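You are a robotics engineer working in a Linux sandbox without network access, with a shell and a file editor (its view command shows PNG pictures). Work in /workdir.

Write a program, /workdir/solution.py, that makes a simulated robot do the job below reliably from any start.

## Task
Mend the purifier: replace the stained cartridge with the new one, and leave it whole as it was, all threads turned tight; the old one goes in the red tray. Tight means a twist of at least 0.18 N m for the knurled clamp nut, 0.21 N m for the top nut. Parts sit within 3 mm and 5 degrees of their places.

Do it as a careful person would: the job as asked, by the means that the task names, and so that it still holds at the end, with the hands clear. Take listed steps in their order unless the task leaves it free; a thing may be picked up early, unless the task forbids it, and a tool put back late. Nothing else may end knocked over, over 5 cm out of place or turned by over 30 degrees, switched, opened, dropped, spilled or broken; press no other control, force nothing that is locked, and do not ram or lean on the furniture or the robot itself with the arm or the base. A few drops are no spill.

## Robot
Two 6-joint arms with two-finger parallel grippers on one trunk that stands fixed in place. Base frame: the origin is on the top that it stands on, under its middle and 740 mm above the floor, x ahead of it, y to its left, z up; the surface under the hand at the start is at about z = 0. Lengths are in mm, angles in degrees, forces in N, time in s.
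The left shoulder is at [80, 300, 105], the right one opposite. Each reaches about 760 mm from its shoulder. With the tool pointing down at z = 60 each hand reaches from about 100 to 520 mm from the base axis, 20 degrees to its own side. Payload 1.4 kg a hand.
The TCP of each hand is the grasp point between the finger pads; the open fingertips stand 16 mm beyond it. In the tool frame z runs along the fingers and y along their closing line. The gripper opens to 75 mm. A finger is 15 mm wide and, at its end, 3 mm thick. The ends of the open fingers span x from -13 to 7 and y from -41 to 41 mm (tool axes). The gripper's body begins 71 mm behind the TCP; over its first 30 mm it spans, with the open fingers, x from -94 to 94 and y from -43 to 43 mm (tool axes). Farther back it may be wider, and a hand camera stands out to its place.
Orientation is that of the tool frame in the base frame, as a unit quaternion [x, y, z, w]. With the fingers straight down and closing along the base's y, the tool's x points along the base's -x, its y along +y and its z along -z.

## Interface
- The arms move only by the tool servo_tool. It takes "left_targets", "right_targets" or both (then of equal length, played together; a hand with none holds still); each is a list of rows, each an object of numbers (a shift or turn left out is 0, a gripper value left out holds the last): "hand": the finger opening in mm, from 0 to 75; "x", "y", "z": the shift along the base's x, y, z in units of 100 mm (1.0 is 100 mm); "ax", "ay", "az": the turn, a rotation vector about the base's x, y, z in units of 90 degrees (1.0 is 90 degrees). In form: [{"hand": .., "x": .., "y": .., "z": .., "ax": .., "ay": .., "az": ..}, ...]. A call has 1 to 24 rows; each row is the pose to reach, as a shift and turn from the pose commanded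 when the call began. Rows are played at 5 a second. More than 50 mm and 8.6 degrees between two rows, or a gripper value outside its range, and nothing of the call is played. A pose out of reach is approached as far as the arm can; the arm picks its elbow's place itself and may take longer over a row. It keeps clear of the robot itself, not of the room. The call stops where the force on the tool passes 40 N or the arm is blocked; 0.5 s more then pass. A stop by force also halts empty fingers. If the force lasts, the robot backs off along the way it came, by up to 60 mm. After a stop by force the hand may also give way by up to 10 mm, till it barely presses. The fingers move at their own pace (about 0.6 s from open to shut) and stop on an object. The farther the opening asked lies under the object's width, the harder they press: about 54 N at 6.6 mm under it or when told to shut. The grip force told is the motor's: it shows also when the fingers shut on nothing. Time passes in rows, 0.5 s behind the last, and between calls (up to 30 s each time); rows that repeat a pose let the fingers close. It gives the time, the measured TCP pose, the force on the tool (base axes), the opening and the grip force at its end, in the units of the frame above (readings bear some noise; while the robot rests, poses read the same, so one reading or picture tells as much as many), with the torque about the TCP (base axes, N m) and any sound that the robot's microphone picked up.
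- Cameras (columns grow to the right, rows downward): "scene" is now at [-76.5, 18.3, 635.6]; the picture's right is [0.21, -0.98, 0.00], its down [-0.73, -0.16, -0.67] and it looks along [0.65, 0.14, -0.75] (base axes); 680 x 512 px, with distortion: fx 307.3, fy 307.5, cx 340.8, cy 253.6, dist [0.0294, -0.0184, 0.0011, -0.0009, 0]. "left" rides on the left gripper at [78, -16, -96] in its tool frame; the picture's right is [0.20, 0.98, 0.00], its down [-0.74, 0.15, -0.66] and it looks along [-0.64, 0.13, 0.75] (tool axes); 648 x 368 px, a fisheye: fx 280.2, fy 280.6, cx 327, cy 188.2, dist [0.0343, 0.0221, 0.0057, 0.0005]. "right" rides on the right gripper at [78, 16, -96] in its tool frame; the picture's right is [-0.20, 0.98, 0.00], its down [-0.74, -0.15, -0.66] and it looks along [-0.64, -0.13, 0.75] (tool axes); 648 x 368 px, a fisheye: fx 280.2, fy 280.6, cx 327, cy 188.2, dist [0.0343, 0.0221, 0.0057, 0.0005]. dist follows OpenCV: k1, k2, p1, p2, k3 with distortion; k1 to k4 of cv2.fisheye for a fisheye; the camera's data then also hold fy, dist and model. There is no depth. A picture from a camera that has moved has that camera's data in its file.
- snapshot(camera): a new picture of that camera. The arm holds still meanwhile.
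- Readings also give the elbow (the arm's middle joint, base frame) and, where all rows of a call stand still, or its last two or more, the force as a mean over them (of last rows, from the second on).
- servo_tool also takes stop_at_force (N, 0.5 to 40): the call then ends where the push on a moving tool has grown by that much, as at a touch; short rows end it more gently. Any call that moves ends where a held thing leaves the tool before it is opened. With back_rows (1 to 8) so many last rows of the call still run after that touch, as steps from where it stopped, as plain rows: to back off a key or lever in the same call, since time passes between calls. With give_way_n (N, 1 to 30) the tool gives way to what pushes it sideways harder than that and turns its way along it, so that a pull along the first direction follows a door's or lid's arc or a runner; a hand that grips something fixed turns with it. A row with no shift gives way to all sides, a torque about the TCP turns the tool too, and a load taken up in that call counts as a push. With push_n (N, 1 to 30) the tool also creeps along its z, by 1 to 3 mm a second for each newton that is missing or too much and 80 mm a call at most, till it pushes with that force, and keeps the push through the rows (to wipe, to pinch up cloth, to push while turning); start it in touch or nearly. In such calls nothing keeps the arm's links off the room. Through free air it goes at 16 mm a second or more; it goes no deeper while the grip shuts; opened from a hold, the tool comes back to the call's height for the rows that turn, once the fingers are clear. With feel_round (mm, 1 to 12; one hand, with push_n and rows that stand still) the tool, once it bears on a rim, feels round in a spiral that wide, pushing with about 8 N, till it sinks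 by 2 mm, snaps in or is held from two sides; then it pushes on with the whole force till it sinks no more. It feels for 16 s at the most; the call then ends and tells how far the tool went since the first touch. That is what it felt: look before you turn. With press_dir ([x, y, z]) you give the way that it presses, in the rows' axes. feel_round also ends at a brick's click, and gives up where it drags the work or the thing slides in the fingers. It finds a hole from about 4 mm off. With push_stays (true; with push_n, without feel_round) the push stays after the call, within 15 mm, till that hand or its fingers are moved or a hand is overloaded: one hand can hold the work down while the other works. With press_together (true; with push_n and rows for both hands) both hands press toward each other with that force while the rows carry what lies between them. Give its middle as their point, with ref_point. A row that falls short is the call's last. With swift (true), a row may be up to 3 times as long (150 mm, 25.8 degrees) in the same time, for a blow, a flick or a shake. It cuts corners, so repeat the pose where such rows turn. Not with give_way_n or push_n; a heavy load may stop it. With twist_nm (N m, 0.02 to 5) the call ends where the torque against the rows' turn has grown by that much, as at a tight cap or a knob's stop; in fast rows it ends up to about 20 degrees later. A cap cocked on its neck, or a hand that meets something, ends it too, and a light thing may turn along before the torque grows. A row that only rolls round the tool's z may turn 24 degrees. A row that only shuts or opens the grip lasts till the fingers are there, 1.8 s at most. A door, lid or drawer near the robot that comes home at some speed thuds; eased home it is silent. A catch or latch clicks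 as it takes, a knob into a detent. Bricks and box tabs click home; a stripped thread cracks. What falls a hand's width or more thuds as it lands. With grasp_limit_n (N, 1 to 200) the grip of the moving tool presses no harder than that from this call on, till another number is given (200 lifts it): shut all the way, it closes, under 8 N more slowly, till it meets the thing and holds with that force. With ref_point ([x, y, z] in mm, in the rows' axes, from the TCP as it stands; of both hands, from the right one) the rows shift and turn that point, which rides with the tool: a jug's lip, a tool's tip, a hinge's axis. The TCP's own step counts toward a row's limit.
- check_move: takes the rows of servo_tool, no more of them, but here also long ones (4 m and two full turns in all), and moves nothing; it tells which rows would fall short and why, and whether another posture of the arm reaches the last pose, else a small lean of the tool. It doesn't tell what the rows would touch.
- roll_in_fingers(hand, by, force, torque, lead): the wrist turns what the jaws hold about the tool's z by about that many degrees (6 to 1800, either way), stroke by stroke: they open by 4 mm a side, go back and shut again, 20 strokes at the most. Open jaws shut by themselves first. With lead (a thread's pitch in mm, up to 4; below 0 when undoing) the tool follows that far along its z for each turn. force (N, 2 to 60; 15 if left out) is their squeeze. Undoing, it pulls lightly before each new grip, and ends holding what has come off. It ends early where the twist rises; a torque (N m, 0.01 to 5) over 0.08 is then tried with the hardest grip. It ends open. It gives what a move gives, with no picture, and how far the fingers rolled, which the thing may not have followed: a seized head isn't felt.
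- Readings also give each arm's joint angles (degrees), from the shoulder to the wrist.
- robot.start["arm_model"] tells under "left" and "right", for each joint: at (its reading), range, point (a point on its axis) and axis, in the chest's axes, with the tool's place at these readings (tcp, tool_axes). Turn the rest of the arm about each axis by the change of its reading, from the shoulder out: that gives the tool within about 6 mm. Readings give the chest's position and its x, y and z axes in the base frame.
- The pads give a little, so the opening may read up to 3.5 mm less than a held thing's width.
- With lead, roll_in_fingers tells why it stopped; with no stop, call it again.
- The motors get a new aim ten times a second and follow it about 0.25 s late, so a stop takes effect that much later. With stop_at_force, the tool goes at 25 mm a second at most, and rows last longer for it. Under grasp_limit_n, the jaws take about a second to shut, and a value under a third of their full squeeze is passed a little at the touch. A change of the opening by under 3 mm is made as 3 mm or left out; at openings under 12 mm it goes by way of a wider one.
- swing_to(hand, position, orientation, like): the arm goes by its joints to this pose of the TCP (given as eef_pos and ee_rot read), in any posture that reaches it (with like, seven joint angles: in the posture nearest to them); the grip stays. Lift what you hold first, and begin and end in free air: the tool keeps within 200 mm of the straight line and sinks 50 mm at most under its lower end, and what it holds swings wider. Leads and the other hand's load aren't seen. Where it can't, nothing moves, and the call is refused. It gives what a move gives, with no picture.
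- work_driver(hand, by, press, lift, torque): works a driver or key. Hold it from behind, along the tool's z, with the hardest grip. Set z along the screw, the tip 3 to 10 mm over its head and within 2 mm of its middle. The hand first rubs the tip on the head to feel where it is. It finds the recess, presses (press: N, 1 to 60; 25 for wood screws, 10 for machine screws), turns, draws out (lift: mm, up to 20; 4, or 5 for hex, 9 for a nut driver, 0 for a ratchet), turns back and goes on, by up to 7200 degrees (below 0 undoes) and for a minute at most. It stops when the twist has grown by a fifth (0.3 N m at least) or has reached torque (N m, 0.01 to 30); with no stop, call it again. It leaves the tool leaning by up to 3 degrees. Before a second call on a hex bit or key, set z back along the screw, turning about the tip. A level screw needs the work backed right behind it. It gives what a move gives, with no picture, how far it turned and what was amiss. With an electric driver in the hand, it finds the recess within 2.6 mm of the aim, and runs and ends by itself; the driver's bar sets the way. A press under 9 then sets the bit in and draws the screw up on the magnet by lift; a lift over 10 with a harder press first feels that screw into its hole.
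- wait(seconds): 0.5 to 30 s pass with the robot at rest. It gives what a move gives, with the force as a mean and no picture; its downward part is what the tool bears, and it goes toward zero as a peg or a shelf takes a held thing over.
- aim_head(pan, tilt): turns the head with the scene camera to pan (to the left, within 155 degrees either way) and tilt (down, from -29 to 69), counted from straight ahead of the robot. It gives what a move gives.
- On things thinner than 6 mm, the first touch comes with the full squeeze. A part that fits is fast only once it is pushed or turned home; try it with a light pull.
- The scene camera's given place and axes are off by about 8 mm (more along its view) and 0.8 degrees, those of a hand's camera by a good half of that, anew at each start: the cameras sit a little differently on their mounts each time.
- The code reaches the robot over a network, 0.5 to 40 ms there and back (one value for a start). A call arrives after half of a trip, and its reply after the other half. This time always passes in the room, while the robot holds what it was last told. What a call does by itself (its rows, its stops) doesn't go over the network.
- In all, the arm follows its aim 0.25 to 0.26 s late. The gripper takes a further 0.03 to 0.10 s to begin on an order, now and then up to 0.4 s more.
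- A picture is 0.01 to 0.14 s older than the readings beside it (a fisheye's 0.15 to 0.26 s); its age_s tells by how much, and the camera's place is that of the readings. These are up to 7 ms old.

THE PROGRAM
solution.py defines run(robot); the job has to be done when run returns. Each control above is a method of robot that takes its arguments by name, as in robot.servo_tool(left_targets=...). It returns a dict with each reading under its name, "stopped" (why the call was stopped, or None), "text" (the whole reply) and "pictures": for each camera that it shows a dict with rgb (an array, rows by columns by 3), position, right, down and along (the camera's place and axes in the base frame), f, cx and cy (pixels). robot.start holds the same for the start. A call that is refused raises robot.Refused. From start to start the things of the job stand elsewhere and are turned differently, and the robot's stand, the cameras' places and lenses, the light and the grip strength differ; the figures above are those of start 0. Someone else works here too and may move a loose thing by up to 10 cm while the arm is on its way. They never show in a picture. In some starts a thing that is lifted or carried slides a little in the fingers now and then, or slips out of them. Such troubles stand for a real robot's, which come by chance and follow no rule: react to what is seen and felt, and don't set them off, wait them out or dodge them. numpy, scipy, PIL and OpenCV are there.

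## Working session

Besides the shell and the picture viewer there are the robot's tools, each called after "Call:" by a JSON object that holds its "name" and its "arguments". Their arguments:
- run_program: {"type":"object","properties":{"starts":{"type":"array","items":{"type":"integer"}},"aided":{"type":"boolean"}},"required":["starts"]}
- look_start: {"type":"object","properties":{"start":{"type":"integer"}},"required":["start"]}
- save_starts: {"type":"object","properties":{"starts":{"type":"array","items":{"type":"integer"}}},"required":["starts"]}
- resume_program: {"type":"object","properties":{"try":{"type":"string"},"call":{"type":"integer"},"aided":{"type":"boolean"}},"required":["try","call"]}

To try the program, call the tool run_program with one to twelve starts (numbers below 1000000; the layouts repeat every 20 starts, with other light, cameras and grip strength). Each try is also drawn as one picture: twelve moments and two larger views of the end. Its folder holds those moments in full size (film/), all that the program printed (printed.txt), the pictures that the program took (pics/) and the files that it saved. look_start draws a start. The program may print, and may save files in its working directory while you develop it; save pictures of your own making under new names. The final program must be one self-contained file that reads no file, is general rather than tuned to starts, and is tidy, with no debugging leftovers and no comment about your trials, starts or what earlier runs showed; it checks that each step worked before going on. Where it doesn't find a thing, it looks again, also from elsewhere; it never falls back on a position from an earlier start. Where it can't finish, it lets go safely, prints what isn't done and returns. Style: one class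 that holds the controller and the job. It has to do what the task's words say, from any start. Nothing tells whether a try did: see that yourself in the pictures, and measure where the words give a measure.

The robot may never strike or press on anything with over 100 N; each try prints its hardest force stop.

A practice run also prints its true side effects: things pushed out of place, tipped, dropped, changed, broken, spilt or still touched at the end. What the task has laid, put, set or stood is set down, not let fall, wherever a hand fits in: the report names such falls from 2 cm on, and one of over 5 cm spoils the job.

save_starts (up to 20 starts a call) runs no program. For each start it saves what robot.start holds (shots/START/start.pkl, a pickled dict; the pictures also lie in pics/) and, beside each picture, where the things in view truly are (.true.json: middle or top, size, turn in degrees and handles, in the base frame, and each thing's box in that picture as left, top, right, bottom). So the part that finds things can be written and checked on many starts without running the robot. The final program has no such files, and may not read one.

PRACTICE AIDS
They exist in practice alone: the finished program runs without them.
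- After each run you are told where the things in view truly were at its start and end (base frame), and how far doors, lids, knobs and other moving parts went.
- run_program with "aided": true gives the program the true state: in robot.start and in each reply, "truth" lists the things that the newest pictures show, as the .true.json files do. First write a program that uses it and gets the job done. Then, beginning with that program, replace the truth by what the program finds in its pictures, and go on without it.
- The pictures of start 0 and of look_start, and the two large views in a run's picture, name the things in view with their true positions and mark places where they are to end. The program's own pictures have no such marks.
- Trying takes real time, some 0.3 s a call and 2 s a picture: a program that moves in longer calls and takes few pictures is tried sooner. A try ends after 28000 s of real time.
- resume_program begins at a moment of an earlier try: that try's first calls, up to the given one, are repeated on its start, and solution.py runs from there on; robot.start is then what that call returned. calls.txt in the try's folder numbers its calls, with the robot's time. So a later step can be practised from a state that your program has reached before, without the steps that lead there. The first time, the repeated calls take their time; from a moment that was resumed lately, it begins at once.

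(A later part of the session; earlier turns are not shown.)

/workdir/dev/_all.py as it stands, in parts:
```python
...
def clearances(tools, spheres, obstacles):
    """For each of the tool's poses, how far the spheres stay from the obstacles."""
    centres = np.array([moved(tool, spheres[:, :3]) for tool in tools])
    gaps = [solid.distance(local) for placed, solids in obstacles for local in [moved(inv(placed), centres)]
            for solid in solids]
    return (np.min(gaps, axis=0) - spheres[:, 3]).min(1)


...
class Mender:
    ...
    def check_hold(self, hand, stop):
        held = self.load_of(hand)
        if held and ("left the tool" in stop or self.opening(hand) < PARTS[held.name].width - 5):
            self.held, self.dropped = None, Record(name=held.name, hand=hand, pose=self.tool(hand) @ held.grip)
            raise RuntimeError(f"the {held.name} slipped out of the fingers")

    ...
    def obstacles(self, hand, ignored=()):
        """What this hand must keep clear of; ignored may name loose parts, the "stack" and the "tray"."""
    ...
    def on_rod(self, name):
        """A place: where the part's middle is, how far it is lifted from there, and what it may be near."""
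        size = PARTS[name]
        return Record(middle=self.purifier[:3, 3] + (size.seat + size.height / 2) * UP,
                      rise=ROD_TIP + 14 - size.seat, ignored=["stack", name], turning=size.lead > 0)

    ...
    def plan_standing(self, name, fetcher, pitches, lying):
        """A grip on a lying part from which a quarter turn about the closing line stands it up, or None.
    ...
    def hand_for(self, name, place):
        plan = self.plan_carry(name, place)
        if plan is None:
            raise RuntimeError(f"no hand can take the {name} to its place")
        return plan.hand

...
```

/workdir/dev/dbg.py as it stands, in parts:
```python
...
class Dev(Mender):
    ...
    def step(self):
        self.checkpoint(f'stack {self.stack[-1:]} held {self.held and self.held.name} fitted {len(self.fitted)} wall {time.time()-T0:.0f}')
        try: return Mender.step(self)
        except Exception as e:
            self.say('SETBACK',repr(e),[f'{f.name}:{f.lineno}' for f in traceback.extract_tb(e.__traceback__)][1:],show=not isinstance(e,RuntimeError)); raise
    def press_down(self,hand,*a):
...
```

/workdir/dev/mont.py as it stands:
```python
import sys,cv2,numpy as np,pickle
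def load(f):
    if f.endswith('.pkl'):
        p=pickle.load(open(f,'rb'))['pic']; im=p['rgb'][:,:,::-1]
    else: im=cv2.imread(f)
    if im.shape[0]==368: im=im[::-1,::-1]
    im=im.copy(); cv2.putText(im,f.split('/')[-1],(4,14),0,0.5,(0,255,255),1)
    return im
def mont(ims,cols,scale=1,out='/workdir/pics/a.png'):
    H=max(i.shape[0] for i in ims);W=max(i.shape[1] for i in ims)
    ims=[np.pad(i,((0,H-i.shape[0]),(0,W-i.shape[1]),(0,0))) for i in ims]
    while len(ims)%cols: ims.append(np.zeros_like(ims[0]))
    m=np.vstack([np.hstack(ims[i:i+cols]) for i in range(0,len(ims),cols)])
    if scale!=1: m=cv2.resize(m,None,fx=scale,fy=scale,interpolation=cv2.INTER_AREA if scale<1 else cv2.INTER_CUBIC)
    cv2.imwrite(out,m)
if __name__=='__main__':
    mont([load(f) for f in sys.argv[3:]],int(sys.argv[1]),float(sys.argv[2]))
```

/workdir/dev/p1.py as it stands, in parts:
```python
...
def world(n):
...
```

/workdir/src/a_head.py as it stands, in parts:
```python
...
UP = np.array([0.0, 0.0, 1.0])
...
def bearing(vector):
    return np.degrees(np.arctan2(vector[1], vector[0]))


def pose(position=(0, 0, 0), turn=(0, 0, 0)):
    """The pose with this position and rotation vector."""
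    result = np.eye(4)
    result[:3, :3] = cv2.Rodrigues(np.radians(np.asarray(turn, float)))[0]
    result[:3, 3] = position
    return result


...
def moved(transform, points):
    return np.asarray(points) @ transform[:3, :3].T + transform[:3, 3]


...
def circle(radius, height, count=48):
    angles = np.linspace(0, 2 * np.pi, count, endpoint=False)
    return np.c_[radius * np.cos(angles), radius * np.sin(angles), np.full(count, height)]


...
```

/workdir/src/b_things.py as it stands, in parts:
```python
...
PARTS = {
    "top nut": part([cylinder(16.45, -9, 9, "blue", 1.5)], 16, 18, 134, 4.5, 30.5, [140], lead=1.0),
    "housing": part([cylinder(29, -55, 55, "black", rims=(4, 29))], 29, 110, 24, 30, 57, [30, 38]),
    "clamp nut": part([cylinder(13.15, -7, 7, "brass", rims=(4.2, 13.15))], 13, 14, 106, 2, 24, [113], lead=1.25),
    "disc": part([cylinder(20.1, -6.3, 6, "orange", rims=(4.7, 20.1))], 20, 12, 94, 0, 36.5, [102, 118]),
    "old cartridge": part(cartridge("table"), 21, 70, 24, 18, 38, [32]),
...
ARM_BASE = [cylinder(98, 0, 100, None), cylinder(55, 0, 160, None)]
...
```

```bash
cd /workdir/dev; cat v4.py; cat ../src/c_vision.py
```

```text
"v4.py name run:call... : the fits of a loose part, zoomed"
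from t8 import *
name=sys.argv[1]; ims=[]
for a in sys.argv[2:]:
    r,n=a.split(':'); d=pickle.load(open(f'/workdir/runs/{r}/v{n}.pkl','rb')); m,v=restore(d); S=PARTS[name].solids; last=m.loose.get(name)
    fits=find_body(v,S,stances_of(name),m.floor_at,m.screens(v,[name]),last)
    print(n,'last',None if last is None else (last[:3,3].round(),last[:3,2].round(2)),[(float(round(f.score,2)),float(round(f.support,2)),f.count,f.pose[:3,3].round().tolist(),f.pose[:3,2].round(2).tolist()) for f in fits[:3]])
    P=fits[0].pose if fits else last; c=pixels(v,P[:3,3][None])[0]; h=int(max(25,1.3*max(PARTS[name].height,2*PARTS[name].radius)*280/norm(P[:3,3]-v.pose[:3,3]))); h=min(h,180)
    x,y=np.clip(c,h,np.array(v.image.shape[1::-1])-h).astype(int); K=max(2,200//h)
    im=overlay(v,[(model_edges(v,S,P,[],True),P)],S=K,box=(x-h,y-h,x+h,y+h)); im=cv2.resize(im,(330,330)); cv2.putText(im,n,(5,20),0,.7,(0,255,255),2); ims.append(im)
cv2.imwrite('/workdir/pics/a.png',np.hstack(ims))

# ---------------------------------------------------------------- cameras and colours

TABLE_RGB = np.array([125.0, 82.0, 50.0])
# How things look once a picture is balanced to give the table the colour above.
SHADES = {
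    "table": [(125, 82, 50), (70, 45, 27), (160, 115, 85), (140, 85, 40)],
    "wood": [(170, 135, 85), (110, 88, 55)],
    "white": [(200, 200, 195), (135, 135, 130), (150, 132, 115)],
    "black": [(30, 30, 30), (62, 62, 62), (58, 48, 44)],
    "blue": [(45, 95, 190), (22, 42, 90), (75, 115, 180), (75, 90, 108), (48, 58, 72)],
    "orange": [(225, 122, 28), (195, 108, 42), (135, 70, 22), (208, 120, 66)],
    "brass": [(150, 114, 50), (110, 82, 32), (76, 57, 26), (232, 198, 112), (105, 68, 20), (88, 48, 10), (72, 34, 4)],
    "red": [(160, 42, 38), (90, 20, 18), (190, 80, 72)],
}


def colour_features(rgb):
    red, green, blue = np.moveaxis(np.log(np.asarray(rgb, np.float32) + 6), -1, 0)
    return np.stack([(red - green) / 0.06, (blue - green) / 0.09, (red + green + blue) / 0.75], -1)


def colour_maps(image):
    """For each colour, how likely each pixel is to show it."""
    features = colour_features(np.maximum(cv2.GaussianBlur(image, (0, 0), 0.8), 0))
    maps = {name: sum((1 + np.sum((features - shade) ** 2, -1) / 8) ** -5 for shade in colour_features(shades))
            for name, shades in SHADES.items()}
    total = sum(maps.values())
    return {name: weight / total for name, weight in maps.items()}


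def lens_of(picture):
    return Record(focal=np.array([picture["f"], picture["fy"]]), centre=np.array([picture["cx"], picture["cy"]]),
                  dist=np.array(picture["dist"], float), fisheye=picture["model"] == "fisheye")


def given_pose(picture):
    result = pose(picture["position"])
    result[:3, :3] = Rotation.from_matrix(np.array([picture[k] for k in ("right", "down", "along")]).T).as_matrix()
    return result


def pixels(view, points):
    """Where points of the base frame show in the view."""
    local, k = (points - view.pose[:3, 3]) @ view.pose[:3, :3], view.lens.dist
    if view.lens.fisheye:
        across = np.hypot(local[..., 0], local[..., 1]) + 1e-9
        angle = np.arctan2(across, local[..., 2])
        flat = local[..., :2] * (angle * np.polyval([*k[::-1], 1], angle ** 2) / across)[..., None]
    else:
        x, y = np.clip(np.moveaxis(local[..., :2] / np.maximum(local[..., 2:], 1), -1, 0), -1.6, 1.6)
        square = x * x + y * y
        gain = np.polyval([k[4], k[1], k[0], 1], square)
        flat = np.stack([x * gain + 2 * k[2] * x * y + k[3] * (square + 2 * x * x),
                         y * gain + 2 * k[3] * x * y + k[2] * (square + 2 * y * y)], -1)
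    return flat * view.lens.focal + view.lens.centre


def rays(view, spots):
    """The directions in the base frame that these pixels look along."""
    flat = (np.asarray(spots, float) - view.lens.centre) / view.lens.focal
    if view.lens.fisheye:
        angles = np.linspace(0, 1.6, 400)
        angle = np.interp(norm(flat, axis=1), angles * np.polyval([*view.lens.dist[::-1], 1], angles ** 2), angles)
        local = np.c_[unit(flat) * np.sin(angle)[:, None], np.cos(angle)]
    else:
        local = np.c_[cv2.undistortPoints(flat[:, None], np.eye(3), view.lens.dist)[:, 0], np.ones(len(flat))]
    return unit(local) @ view.pose[:3, :3].T


def sampled(image, spots):
    spots = np.asarray(spots, np.float32)
    grid = spots if spots.ndim == 3 else spots[None]
    values = cv2.remap(image, grid[..., 0], grid[..., 1], cv2.INTER_LINEAR, borderMode=cv2.BORDER_CONSTANT)
    return values if spots.ndim == 3 else values[0]


def in_frame(view, spots, margin=4):
    height, width = view.image.shape[:2]
    inside = np.all((spots > margin) & (spots < [width - 1 - margin, height - 1 - margin]), -1)
    return inside & (norm((spots - view.lens.centre) / view.lens.focal, axis=-1) < 1.1)


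def make_view(picture, camera_pose, tool=None, opening=0.0):
    """A picture with the pose of its camera, balanced on the colour of the table."""
    view = Record(lens=lens_of(picture), pose=camera_pose, tool=tool, opening=opening)
    image = picture["rgb"].astype(np.float32)
    spots = np.mgrid[3:image.shape[1]:6, 3:image.shape[0]:6].reshape(2, -1).T
    colours = image[spots[:, 1], spots[:, 0]] + 1
    ratios = colours[:, 1:] / colours[:, :1]
    table = np.all((ratios > [0.5, 0.25]) & (ratios < [0.76, 0.58]), 1) & (rays(view, spots)[:, 2] < -0.6)
    if table.sum() > 100:
        image *= (TABLE_RGB / np.median(colours[table], 0)).astype(np.float32)
    view.image = cv2.GaussianBlur(image, (0, 0), 0.5)
    view.colours = colour_maps(image)
    return view


# ---------------------------------------------------------------- fitting models to edges

def silhouette(solid, eye, spacing):
    """Points along the solid's outline as seen from the eye, with tangents and outward normals."""
    middle = solid.core.mean(0)
    sight, offsets = unit(middle - eye), solid.core - eye
    across = unit(np.cross(sight, [0.3, 0.5, 0.8]))
    flat = offsets @ np.c_[across, np.cross(sight, across)] / np.maximum(offsets @ sight, 1)[:, None]
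    corners = solid.core[cv2.convexHull(flat.astype(np.float32), returnPoints=False)[:, 0]]
    sides = np.roll(corners, -1, 0) - corners
    normals = unit(np.cross(corners - eye, sides))
    normals *= np.sign(np.sum(normals * (corners - middle), 1))[:, None]
    lengths = np.r_[0, np.cumsum(norm(sides, axis=1))]
    place = np.interp(np.arange(spacing / 2, lengths[-1], spacing), lengths, np.arange(len(lengths)))
    side, share = place.astype(int), place[:, None] % 1
    return corners[side] + share * sides[side] + solid.fillet * normals[side], unit(sides)[side], normals[side]


def unhidden(view, points, screens):
    """Which points are hidden neither by the fingers nor by the screens, pairs of pose and solids."""
    toward = view.pose[:3, 3] - points
    reach = norm(toward, axis=1)[:, None]
    steps = np.arange(2.5, min(reach.max(), 420), 2.5)
    path = points[:, None] + unit(toward)[:, None] * np.minimum(steps, reach)[..., None]
    clear = in_frame(view, pixels(view, points))
    for placed, solids in screens:
        local = moved(inv(placed), path)
        for solid in solids:
            clear &= solid.distance(local).min(1) > 0.2
    if view.tool is not None:
        clear &= finger_distance(moved(inv(view.tool), path), view.opening).min(1) > 1.0
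    return clear


def model_edges(view, solids, placed, screens, with_rims):
    """The edges of a body that the view should show, in the body's axes."""
    eye, edges = moved(inv(placed), view.pose[:3, 3]), []
    for solid in solids:
        lines = [(*silhouette(solid, eye, max(2.0, norm(eye) / 90)), solid.colour)]
        for rim, facing in solid.rims if with_rims else []:
            if (eye - rim[0]) @ facing > 0:
                outward = unit(rim - rim.mean(0))
                inner = (solid.distance(rim + outward) < 0.5) | (outward @ unit(eye - rim.mean(0)) > 0.2)
                lines.append((rim[inner], np.cross(UP, outward)[inner], outward[inner], None))
        others = [(placed, [other for other in solids if other is not solid]), *screens]
        for points, tangents, normals, colour in lines:
            seen = unhidden(view, moved(placed, points), others) if len(points) else []
            if np.any(seen):
                edges.append(Record(points=points[seen], tangents=tangents[seen], normals=normals[seen], colour=colour))
    return edges


def projected_edge(view, edge, placed):
    """An edge's pixels and its outward normals in the picture."""
    spots, ahead, beside = (pixels(view, moved(placed, edge.points + 0.1 * step))
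                            for step in (0, edge.tangents, edge.normals))
    across = unit(ahead - spots)[:, ::-1] * [-1, 1]
    return spots, across * np.sign(np.sum(across * (beside - spots), 1))[:, None]


def match_edge(view, edge, placed, reach):
    """Search across an edge for where it is in the picture: spots, normals and weights."""
    spots, across = projected_edge(view, edge, placed)
    along = across[:, ::-1] * [-1, 1]
    offsets = np.arange(-reach - 3, reach + 3.1, 0.5)
    line = spots[:, None] + offsets[:, None] * across[:, None]
    profile = sum(sampled(view.image, line + step * along[:, None]) for step in (-1, 0, 1)) / 3
    contrast = 10 * norm(profile[:, 8:-4] - profile[:, 4:-8], axis=2) / np.sqrt(profile[:, 6:-6].mean(2) + 40)
    score, offsets = contrast, offsets[6:-6]
    if edge.colour:
        likeness = sampled(view.colours[edge.colour], line)
        score = contrast * (0.15 + likeness[:, :-12]) * (1.2 - likeness[:, 12:])
    rows = np.arange(len(spots))
    rough = np.argmax(np.minimum(score, 30 + 0.2 * score) * np.exp(-0.5 * (offsets / reach) ** 2), 1)
    best = np.argmax(contrast * (np.abs(np.arange(len(offsets)) - rough[:, None]) <= 2), 1).clip(1, len(offsets) - 2)
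    before, peak, after = (contrast[rows, best + step] for step in (-1, 0, 1))
    shift = offsets[best] + 0.25 * np.clip((before - after) / np.minimum(before - 2 * peak + after, -1e-6), -2, 2)
    weights = np.clip((score[rows, rough] - 4) / 14, 0, 1) * (peak >= np.maximum(before, after))
    return spots + shift[:, None] * across, across, weights


def match_shift(view, edges, placed, reach):
    """Like match_edge for a body that may be far off: all its edges are slid together."""
    spots, across = map(np.concatenate, zip(*(projected_edge(view, edge, placed) for edge in edges)))
    shifts = np.mgrid[-reach:reach + 1:2, -reach:reach + 1:2].reshape(2, -1).T
    score = np.zeros(len(shifts))
    for edge in edges:
        if edge.colour not in (None, "table"):
            own, outward = projected_edge(view, edge, placed)
            inside, outside = (sampled(view.colours[edge.colour], shifts[:, None] + own + side * outward)
                               for side in (-4, 4))
            score += np.sum(inside * (1.2 - outside), 1)
    best = shifts[np.argmax((score + 1) * (1 - 0.2 * np.sum(shifts ** 2, 1) / reach ** 2))]
    return spots + best, across, np.full(len(spots), 20.0)


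def fit_edges(view, edges_at, start, prior, pivot, reaches):
    """Fit a body's pose to the picture, given the covariance of its shift and its turn about the pivot.

    support is the share of its visible edges that were found where they should be."""
    change, stiffness = np.zeros(6), inv(prior)
    result = Record(pose=start, change=change, covariance=prior, support=0.0, count=0)
    for reach in reaches:
        edges = edges_at(result.pose, reach)
        if not edges:
            return Record(pose=start, change=np.zeros(6), covariance=prior, support=0.0, count=0)
        points = np.vstack([edge.points for edge in edges])
        if reach > 12:
            spots, across, weights = match_shift(view, edges, result.pose, reach)
        else:
            matches = [match_edge(view, edge, result.pose, reach) for edge in edges]
            spots, across, weights = map(np.concatenate, zip(*matches))

        def misses(trial):
            return np.sum((pixels(view, moved(nudged(start, trial, pivot), points)) - spots) * across, 1)

        for width in (0.5, 0.3, 0.2, 0.2):
            miss = misses(change)
            slopes = np.array([misses(change + 0.01 * axis) - miss for axis in np.eye(6)]).T / 0.01
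            trust = weights / (1 + (miss / (width * reach + 0.2)) ** 2) / (0.4 * reach + 0.2) ** 2
            covariance = inv(slopes.T @ (trust[:, None] * slopes) + stiffness)
            change = change - covariance @ (slopes.T @ (trust * miss) + stiffness @ change)
        found = (weights > 0.2) & (np.abs(misses(change)) < 1.0)
        result = Record(pose=nudged(start, change, pivot), change=change, covariance=covariance,
                        support=found.mean(), count=int(found.sum()))
    return result


def fit_body(view, solids, start, prior, screens=(), pivot=None, reaches=(9, 6, 4, 3, 2, 2)):
    return fit_edges(view, lambda placed, reach: model_edges(view, solids, placed, screens, reach <= 6),
                     start, prior, start[:3, 3] if pivot is None else pivot, reaches)


def spread(shift, turn, axes=np.eye(4)):
    """The covariance of a shift and a turn with these deviations along these axes."""
    frame = np.kron(np.eye(2), axes[:3, :3])
    return frame @ np.diag(np.r_[np.broadcast_to(shift, 3), np.broadcast_to(turn, 3)] ** 2.0) @ frame.T


def finger_edges(view):
    """The outline of both fingers in tool axes."""
    eye, edges = moved(inv(view.tool), view.pose[:3, 3]), []
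    for side in (-1, 1):
        lines = [(FINGER_BACK, 1, (3, 14, 16))]
        if view.opening / 2 - side * eye[1] > 10:
            lines.append((FINGER_FRONT, -1, (4, 24)))
        for corners, outward, counts in lines:
            corners = (corners + [0, view.opening / 2, 0]) * [1, side, 1]
            for first, last, count in zip(corners, corners[1:], counts):
                share = np.linspace(0.25, 0.75, count) if count < 5 else np.linspace(0.08, 0.85, count)
                edges.append(Record(points=first + share[:, None] * (last - first), colour="black",
                                    tangents=np.tile(unit(last - first), (count, 1)),
                                    normals=np.tile([0, outward * side, 0] if count > 3 else UP, (count, 1))))
    return edges
```

```bash
cd /workdir/dev; python v4.py housing 027_start60:402 027_start60:409 027_start60:424 027_start60:432 027_start60:437 027_start60:439
```

```text
402 last (array([160.,   1.,  57.]), array([0., 0., 1.])) [(0.8, 0.65, 152, [160.0, 1.0, 58.0], [0.01, 0.0, 1.0]), (0.79, 0.65, 153, [160.0, 1.0, 58.0], [0.01, 0.0, 1.0]), (0.27, 0.35, 31, [69.0, -197.0, 31.0], [-0.07, -1.0, -0.0])]
409 last None [(0.53, 0.36, 53, [214.0, 39.0, 33.0], [-0.92, -0.38, 0.0]), (0.51, 0.33, 49, [214.0, 39.0, 34.0], [0.92, 0.38, -0.01]), (0.44, 0.24, 18, [62.0, -227.0, 63.0], [0.01, -0.0, 1.0])]
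424 last (array([216.,  37.,  31.]), array([-0.95, -0.3 ,  0.  ])) [(0.68, 0.4, 89, [216.0, 43.0, 40.0], [0.85, 0.53, 0.01]), (0.67, 0.38, 82, [218.0, 43.0, 37.0], [-0.88, -0.48, -0.01]), (0.62, 0.35, 78, [215.0, 43.0, 40.0], [-0.85, -0.53, -0.01])]
432 last (array([216.,  37.,  31.]), array([-0.95, -0.3 ,  0.  ])) [(0.76, 0.52, 45, [220.0, 44.0, 31.0], [-0.85, -0.52, -0.0]), (0.66, 0.48, 42, [215.0, 40.0, 31.0], [0.86, 0.51, 0.0]), (0.57, 0.35, 31, [201.0, 36.0, 57.0], [0.0, 0.01, 1.0])]
437 last (array([223.,  45.,  31.]), array([-0.86, -0.51,  0.  ])) [(0.68, 0.41, 76, [210.0, 43.0, 33.0], [-0.83, -0.55, -0.01]), (0.67, 0.41, 75, [210.0, 43.0, 34.0], [0.83, 0.55, 0.01]), (0.6, 0.4, 74, [218.0, 46.0, 34.0], [-0.88, -0.48, -0.0])]
439 last (array([223.,  45.,  31.]), array([-0.86, -0.51,  0.  ])) [(0.55, 0.41, 59, [223.0, 48.0, 39.0], [-0.89, -0.46, -0.0]), (0.54, 0.32, 51, [208.0, 40.0, 39.0], [0.89, 0.47, 0.0]), (0.52, 0.3, 48, [208.0, 40.0, 39.0], [-0.89, -0.46, -0.0])]
```

View /workdir/pics/a.png

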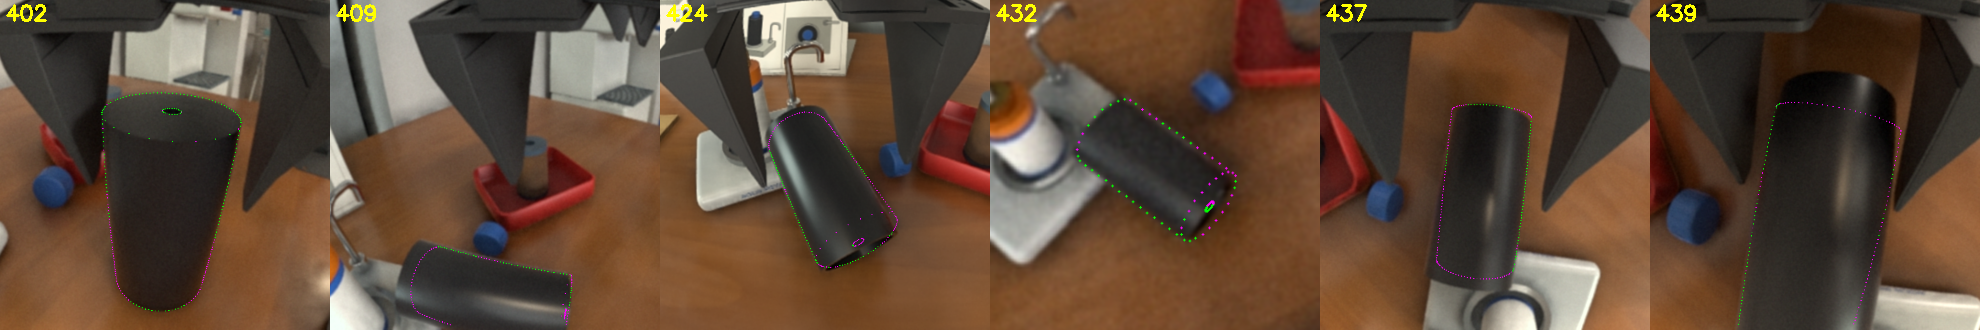

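```bash
cd /workdir/runs; grep -H "left the tool" */log.txt | cut -c1-75; echo; grep -H "slipped out" 01*/log.txt 02[0-5]*/log.txt | sed 's/RuntimeError//; s/slipped out of the fingers//' | cut -c1-190
```

```text
012_start4/log.txt:[194 t330]   ! servo_tool stopped in row 5 (left hand): 
017_start24/log.txt:[245 t377]   ! servo_tool stopped in row 5 (left hand):
017_start39/log.txt:[83 t146]   ! servo_tool stopped in row 6 (left hand): 
022_start41/log.txt:[216 t382]   ! servo_tool stopped in row 5 (right hand)
022_start57/log.txt:[170 t312]   ! servo_tool stopped in row 5 (left hand):
022_start58/log.txt:[369 t575]   ! servo_tool stopped in row 4 (left hand):
024_start58/log.txt:[425 t646]   ! servo_tool stopped in row 6 (left hand):
027_start60/log.txt:[407 t692]   ! servo_tool stopped in row 7 (left hand):

012_start4/log.txt:    raise (f"the {held.name} ")
012_start4/log.txt:: the new cartridge 
017_start24/log.txt:[245 t377] SETBACK ('the disc ') ['step:1539', 'put_on:1480', 'bring_over_rod:1429', 'travel:1645', 'travel:858', 'play:1626', 'play:749', 'check_hold:758']
017_start39/log.txt:[83 t146] SETBACK ('the housing ') ['step:1535', 'pull_off:1407', 'slide:762', 'play:1626', 'play:749', 'check_hold:758']
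022_start41/log.txt:[216 t382] SETBACK ('the new cartridge ') ['step:1627', 'put_on:1566', 'bring_over_rod:1501', 'pick_up:1378', 'take:1303', 'lift:791', 'slide:784', 'play:1720', 'play:771
022_start57/log.txt:[170 t312] SETBACK ('the clamp nut ') ['step:1623', 'pull_off:1488', 'slide:784', 'play:1720', 'play:771', 'check_hold:780']
022_start58/log.txt:[369 t575] SETBACK ('the clamp nut ') ['step:1627', 'put_on:1566', 'bring_over_rod:1510', 'travel:1739', 'travel:889', 'play:1720', 'play:771', 'check_hold:780']
024_start58/log.txt:[425 t646] SETBACK ('the clamp nut ') ['step:1683', 'put_on:1616', 'bring_over_rod:1549', 'pick_up:1419', 'stand_up:1413', 'park:1379', 'travel:1796', 'travel:923', 'play
```

```bash
cd /workdir/dev; cat p1.py t8.py T.py; nproc; free -g | head -2
```

```text
"planning from the true layout, no motion"
from T import *
def truths(n):
    T={}
    for f in glob.glob(f'/workdir/shots/{n}/pics/*.true.json'):
        for t in json.load(open(f))['things']: T[t['name']]=t
    return T
class R: pass
def world(n):
    r=R(); r.start=pickle.load(open(f'/workdir/shots/{n}/start.pkl','rb')); m=Mender(r); T=truths(n)
    m.purifier=pose(np.array(T['top nut']['centre'])*[1,1,0],[0,0,T['top nut']['yaw']])
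    m.spout_ends=[1]
    m.tray=pose(np.array(T['red tray']['centre'])*[1,1,0],[0,0,T['red tray']['yaw']])
    c=T['new cartridge']; m.loose['new cartridge']=pose(c['centre']) if c['centre'][2]>30 else pose(c['centre'],[0,0,c['yaw']+90])@pose(turn=[0,90,0])
    t=T['purifier leaflet']; m.leaflet=pose(np.array(t['centre'])*[1,1,0],[0,0,t['yaw']+90])@pose([-96,0,0],[0,36,0])
    m.board=pose(np.array(T['spare board']['centre'])*[1,1,0])
    for h in HANDS:
        L=m.lookout(h); q=solve_joints(m.arms[h],L); m.arms[h].joints=q
        m.reading[h+'_eef_pos']=L[:3,3].tolist(); m.reading[h+'_ee_rot']=Rotation.from_matrix(L[:3,:3]).as_quat().tolist()
    grid=np.stack([*np.mgrid[60:561:10,-540:541:10],np.zeros((51,109))],-1); g=grid.reshape(-1,3)
    things=[o for o in m.obstacles('left') if o[0][2,3]<100]+[(pose(m.arms['right'].base),ARM_BASE),(m.purifier@pose(turn=[0,0,bearing(m.purifier[:3,3]+[76,0,0])-bearing(m.purifier[:3,0])]),[box([0,-30,0],[120,30,50],None)])]
    gap=clearances([pose(p+5*UP) for p in g],np.zeros((1,4)),things)
    bare=((gap>3)&(g[:,1]>-420)&(g[:,1]<500)&(g[:,0]>100)).reshape(51,109).astype(np.uint8)
    m.margins=(10*cv2.distanceTransform(np.pad(bare,1),cv2.DIST_L2,5)[1:-1:2,1:-1:2]).ravel(); m.spots=grid[::2,::2].reshape(-1,3)
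    return m
def desc(m,p):
    if p is None: return 'None'
    T=p.tool; return f"{getattr(p,'hand','?')[0]} at {T[:3,3].round()} hd {heading_of(T):.0f} pitch {np.degrees(np.arcsin(-T[2,0])):.0f} cost {p.cost:.1f}"
if __name__=='__main__':
  for n in [int(a) for a in sys.argv[1:]] or range(20):
    m=world(n); t=time.time(); new='new cartridge'
    if tilt_of(m.loose[new])>45:
        f=m.hand_for(new,m.on_rod(new)); p=m.plan_standing(new,f,(38, 44, -40, -46),False); print(n,'lying',desc(m,p),p and desc(m,m.plan_parking(p.hand,new,p.grip,f,False)),f'{time.time()-t:.1f}s')
    else:
        print(n,'direct',desc(m,m.plan_carry(new,m.on_table(new,m.loose[new][:3,3]),m.on_rod(new))),f'{time.time()-t:.1f}s')
from T import *
import re,copy
def restore(d):
    m=Mender.__new__(Mender); m.__dict__.update(copy.deepcopy(d['state'])); m.reading=d['reading']; [m.__dict__.setdefault(k,x) for k,x in dict(spout_ends=[1,-1],board=None,missed=[],repeats=0,tumbled=[],upside_down=None,mapped=True).items()]; return m,make_view(d['pic'],d['pose'].copy(),None if d['tool'] is None else d['tool'].copy(),d['opening'])
if __name__=='__main__':
  res={}
  for s in (0,1,4,6,9,11,13,16):
    L=open(f'/workdir/runs/016_start{s}/log.txt').read().splitlines(); seen=set()
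    for i,l in enumerate(L):
        g=re.match(r'\[(\d+) t\d+\]\s+before shut ([a-z ]+) \[\s*(\S+)\s+(\S+)',l)
        if g and abs(float(g[3]))<5 and abs(float(g[4]))<5 and g[2] not in seen:
            name=g[2]; seen.add(name); n=int(g[1])
            while not os.path.exists(f'/workdir/runs/016_start{s}/v{n}.pkl'): n-=1
            d=pickle.load(open(f'/workdir/runs/016_start{s}/v{n}.pkl','rb')); m,v=restore(d); hand=d['camera']
            st=m.stack; m.stack=st[:-1] if name not in('housing',) else st
            ok=m.sight_purifier(hand,v); size=PARTS[name]
            seat=m.purifier@pose((size.seat+size.height/2)*UP)
            f=fit_body(v,size.solids,seat,spread([4,4,4],1),[(m.purifier,FRAME)],reaches=(9,6,4,3,2,2))
            R=pose(turn=[0,0,heading_of(v.tool)])[:3,:3]; e=(f.pose[:3,3]-seat[:3,3])@R
            res.setdefault(name,[]).append(e); print(s,n,name,hand,ok,e,turn_of(f.pose@inv(seat))@R,round(f.support,2),f.count)
  for k,e in res.items(): print(k,np.median(e,0),np.std(e,0))
"offline helpers on top of the sources"
import sys,pickle,glob,json,os,time
src=''.join(open(f).read() for f in sorted(glob.glob('/workdir/src/[a-z]_*.py')))
exec(compile(src,'/workdir/dev/_all.py','exec')); open('/workdir/dev/_all.py','w').write(src)
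np.set_printoptions(precision=2, suppress=True, linewidth=170)
from mont import mont
_load=pickle.load
def _load_view(f):
    d=_load(f)
    if isinstance(d,dict) and 'pic' in d and d['pic']['rgb'].ndim<3: d['pic']['rgb']=cv2.imdecode(d['pic']['rgb'],1)
    return d
pickle.load=_load_view
def readpose(l,h):
    T=pose(l[h+'_eef_pos']); T[:3,:3]=Rotation.from_quat(l[h+'_ee_rot']).as_matrix(); return T
def overlay(view,items,S=2,box=None,flip=None):
    im=cv2.resize(np.clip(view.image[:,:,::-1],0,255).astype('uint8'),None,fx=S,fy=S,interpolation=cv2.INTER_CUBIC)
    for edges,T in items:
        for e in edges:
            q,n,w=match_edge(view,e,T,2); uv=pixels(view,moved(T,e.points)); ok=(w>.2)&(np.abs(np.sum((uv-q)*n,1))<1)
            for p,o in zip(uv,ok): cv2.circle(im,tuple(np.int32((p+.5)*S)),1,(0,255,0) if o else (255,0,255),-1)
    if box: im=im[box[1]*S:box[3]*S,box[0]*S:box[2]*S]
    return im[::-1,::-1].copy() if (view.lens.fisheye if flip is None else flip) else im
PAL=dict(table=(40,70,110),wood=(120,200,200),white=(255,255,255),black=(0,0,0),blue=(255,0,0),slate=(255,255,0),orange=(0,140,255),brass=(0,255,0),red=(0,0,255))
def classes(view):
    im=sum(view.colours[k][...,None]*np.array(PAL.get(k,(255,0,255))) for k in view.colours).astype('uint8')
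    return im[::-1,::-1].copy() if view.lens.fisheye else im
2
               total        used        free      shared  buff/cache   available
Mem:               3           0           3           0           0           3
```

```bash
cd /workdir; cp -r src src_ctx8a
cd dev; cat > p4.py <<'E'
"share of rolled parts that can be planned for"
from p1 import *
import random
def rolled(m,name,R):
    size=PARTS[name]
    while True:
        k=R.randrange(len(m.spots)); s=m.spots[k]
        if m.margins[k]>50 and 250<min(norm(s-a.base) for a in m.arms.values())<360 and norm(s-m.purifier[:3,3])<260: break
    yaw=R.uniform(0,360); way=moved(pose(turn=[0,0,yaw+90]),[1,0,0]); P=pose(s+size.radius*UP,[0,0,yaw])@pose(turn=[0,90,0])
    pts=np.vstack([c.core for c in size.solids]+[circle(size.radius,z) for z in np.linspace(-size.height/2,size.height/2,7)])
    obs=[o for o in m.obstacles('left',[name]) if o[0][2,3]<100]+[(pose(m.arms['right'].base),ARM_BASE)]
    gap=lambda P: clearances([P],np.c_[pts,0*pts[:,0]],obs)[0]
    if gap(P)<0: return rolled(m,name,R)
    hit=False
    for _ in range(int(R.expovariate(1/100)/2)):
        Q=pose(2*way)@P
        if gap(Q)<0: hit=True; break
        P=Q
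    if not (0<P[0,3]<540 and -420<P[1,3]<500): return rolled(m,name,R)
    return P,hit
if __name__=='__main__':
  R=random.Random(int(sys.argv[1])); res={}
  for i in range(int(sys.argv[2])):
    n=R.randrange(20); m=world(n); name=R.choice(['new cartridge','new cartridge','housing','housing','top nut','clamp nut','disc']); m.loose.pop('new cartridge')
    m.loose[name],hit=rolled(m,name,R); t=time.time(); f=m.hand_for(name,m.on_rod(name))
    p=m.plan_standing(name,f,(38,44,-40,-46),False); kind='direct'
    if not p: p=m.plan_standing(name,f,(20,5,-20),True); kind='carry' if p else 'NONE'
    res.setdefault((hit,kind),[]).append(name); P=m.loose[name]
    if kind=='NONE': print(n,name,hit,P[:3,3].round(),round(bearing(P[:3,2])),'r',[round(norm(P[:2,3]-a.base[:2])) for a in m.arms.values()],'pur',m.purifier[:2,3].round(),f'{time.time()-t:.1f}s',flush=True)
  print({k:len(v) for k,v in res.items()})
E
timeout 550 python p4.py 1 100
```

```text
16 housing False [ 320. -240.   29.] 149 r [599, 267] pur [174. -65.] 0.3s
19 top nut False [275. -89.  16.] -104 r [444, 301] pur [209.  53.] 0.1s
19 top nut True [506. 173.  16.] -75 r [463, 650] pur [209.  53.] 0.2s
17 clamp nut True [274. 137.  13.] -52 r [269, 487] pur [347. 154.] 0.2s
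2 top nut True [ 267. -119.   16.] 167 r [467, 275] pur [251.  86.] 0.1s
18 housing True [ 362. -208.   29.] -165 r [591, 316] pur [282.  36.] 0.2s
0 disc True [66. 27. 20.] 87 r [273, 327] pur [282. 131.] 0.1s
6 housing False [274. -77.  29.] 160 r [433, 309] pur [191. 113.] 0.2s
11 top nut True [130.  -8.  16.] 43 r [316, 300] pur [139.  95.] 0.3s
4 housing True [79. -5. 29.] 81 r [305, 296] pur [367. -41.] 0.8s
18 top nut True [ 344. -237.   16.] 157 r [608, 291] pur [282.  36.] 0.3s
12 disc True [265. -16.  20.] 33 r [377, 350] pur [184.  78.] 0.1s
14 new cartridge True [ 348. -256.   21.] 143 r [626, 292] pur [327. -72.] 0.4s
1 top nut True [435. 183.  16.] -52 r [393, 612] pur [248. -58.] 0.3s
1 top nut True [ 309. -270.   16.] 79 r [622, 251] pur [248. -58.] 0.5s
11 disc True [447. 138.  20.] -70 r [420, 585] pur [139.  95.] 0.1s
13 top nut False [413. 146.  16.] -58 r [385, 569] pur [264. -39.] 0.3s
13 top nut True [ 279. -145.   16.] 47 r [497, 269] pur [264. -39.] 0.3s
2 top nut True [268.  -7.  16.] 13 r [371, 359] pur [251.  86.] 0.1s
19 top nut False [130.  -4.  16.] 50 r [312, 305] pur [209.  53.] 0.1s
6 clamp nut True [206.  26.  13.] 18 r [310, 357] pur [191. 113.] 0.1s
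11 new cartridge False [  43. -143.   21.] 118 r [444, 158] pur [139.  95.] 0.3s
{(False, 'direct'): 36, (True, 'direct'): 13, (False, 'NONE'): 6, (False, 'carry'): 20, (True, 'carry'): 9, (True, 'NONE'): 16}
```

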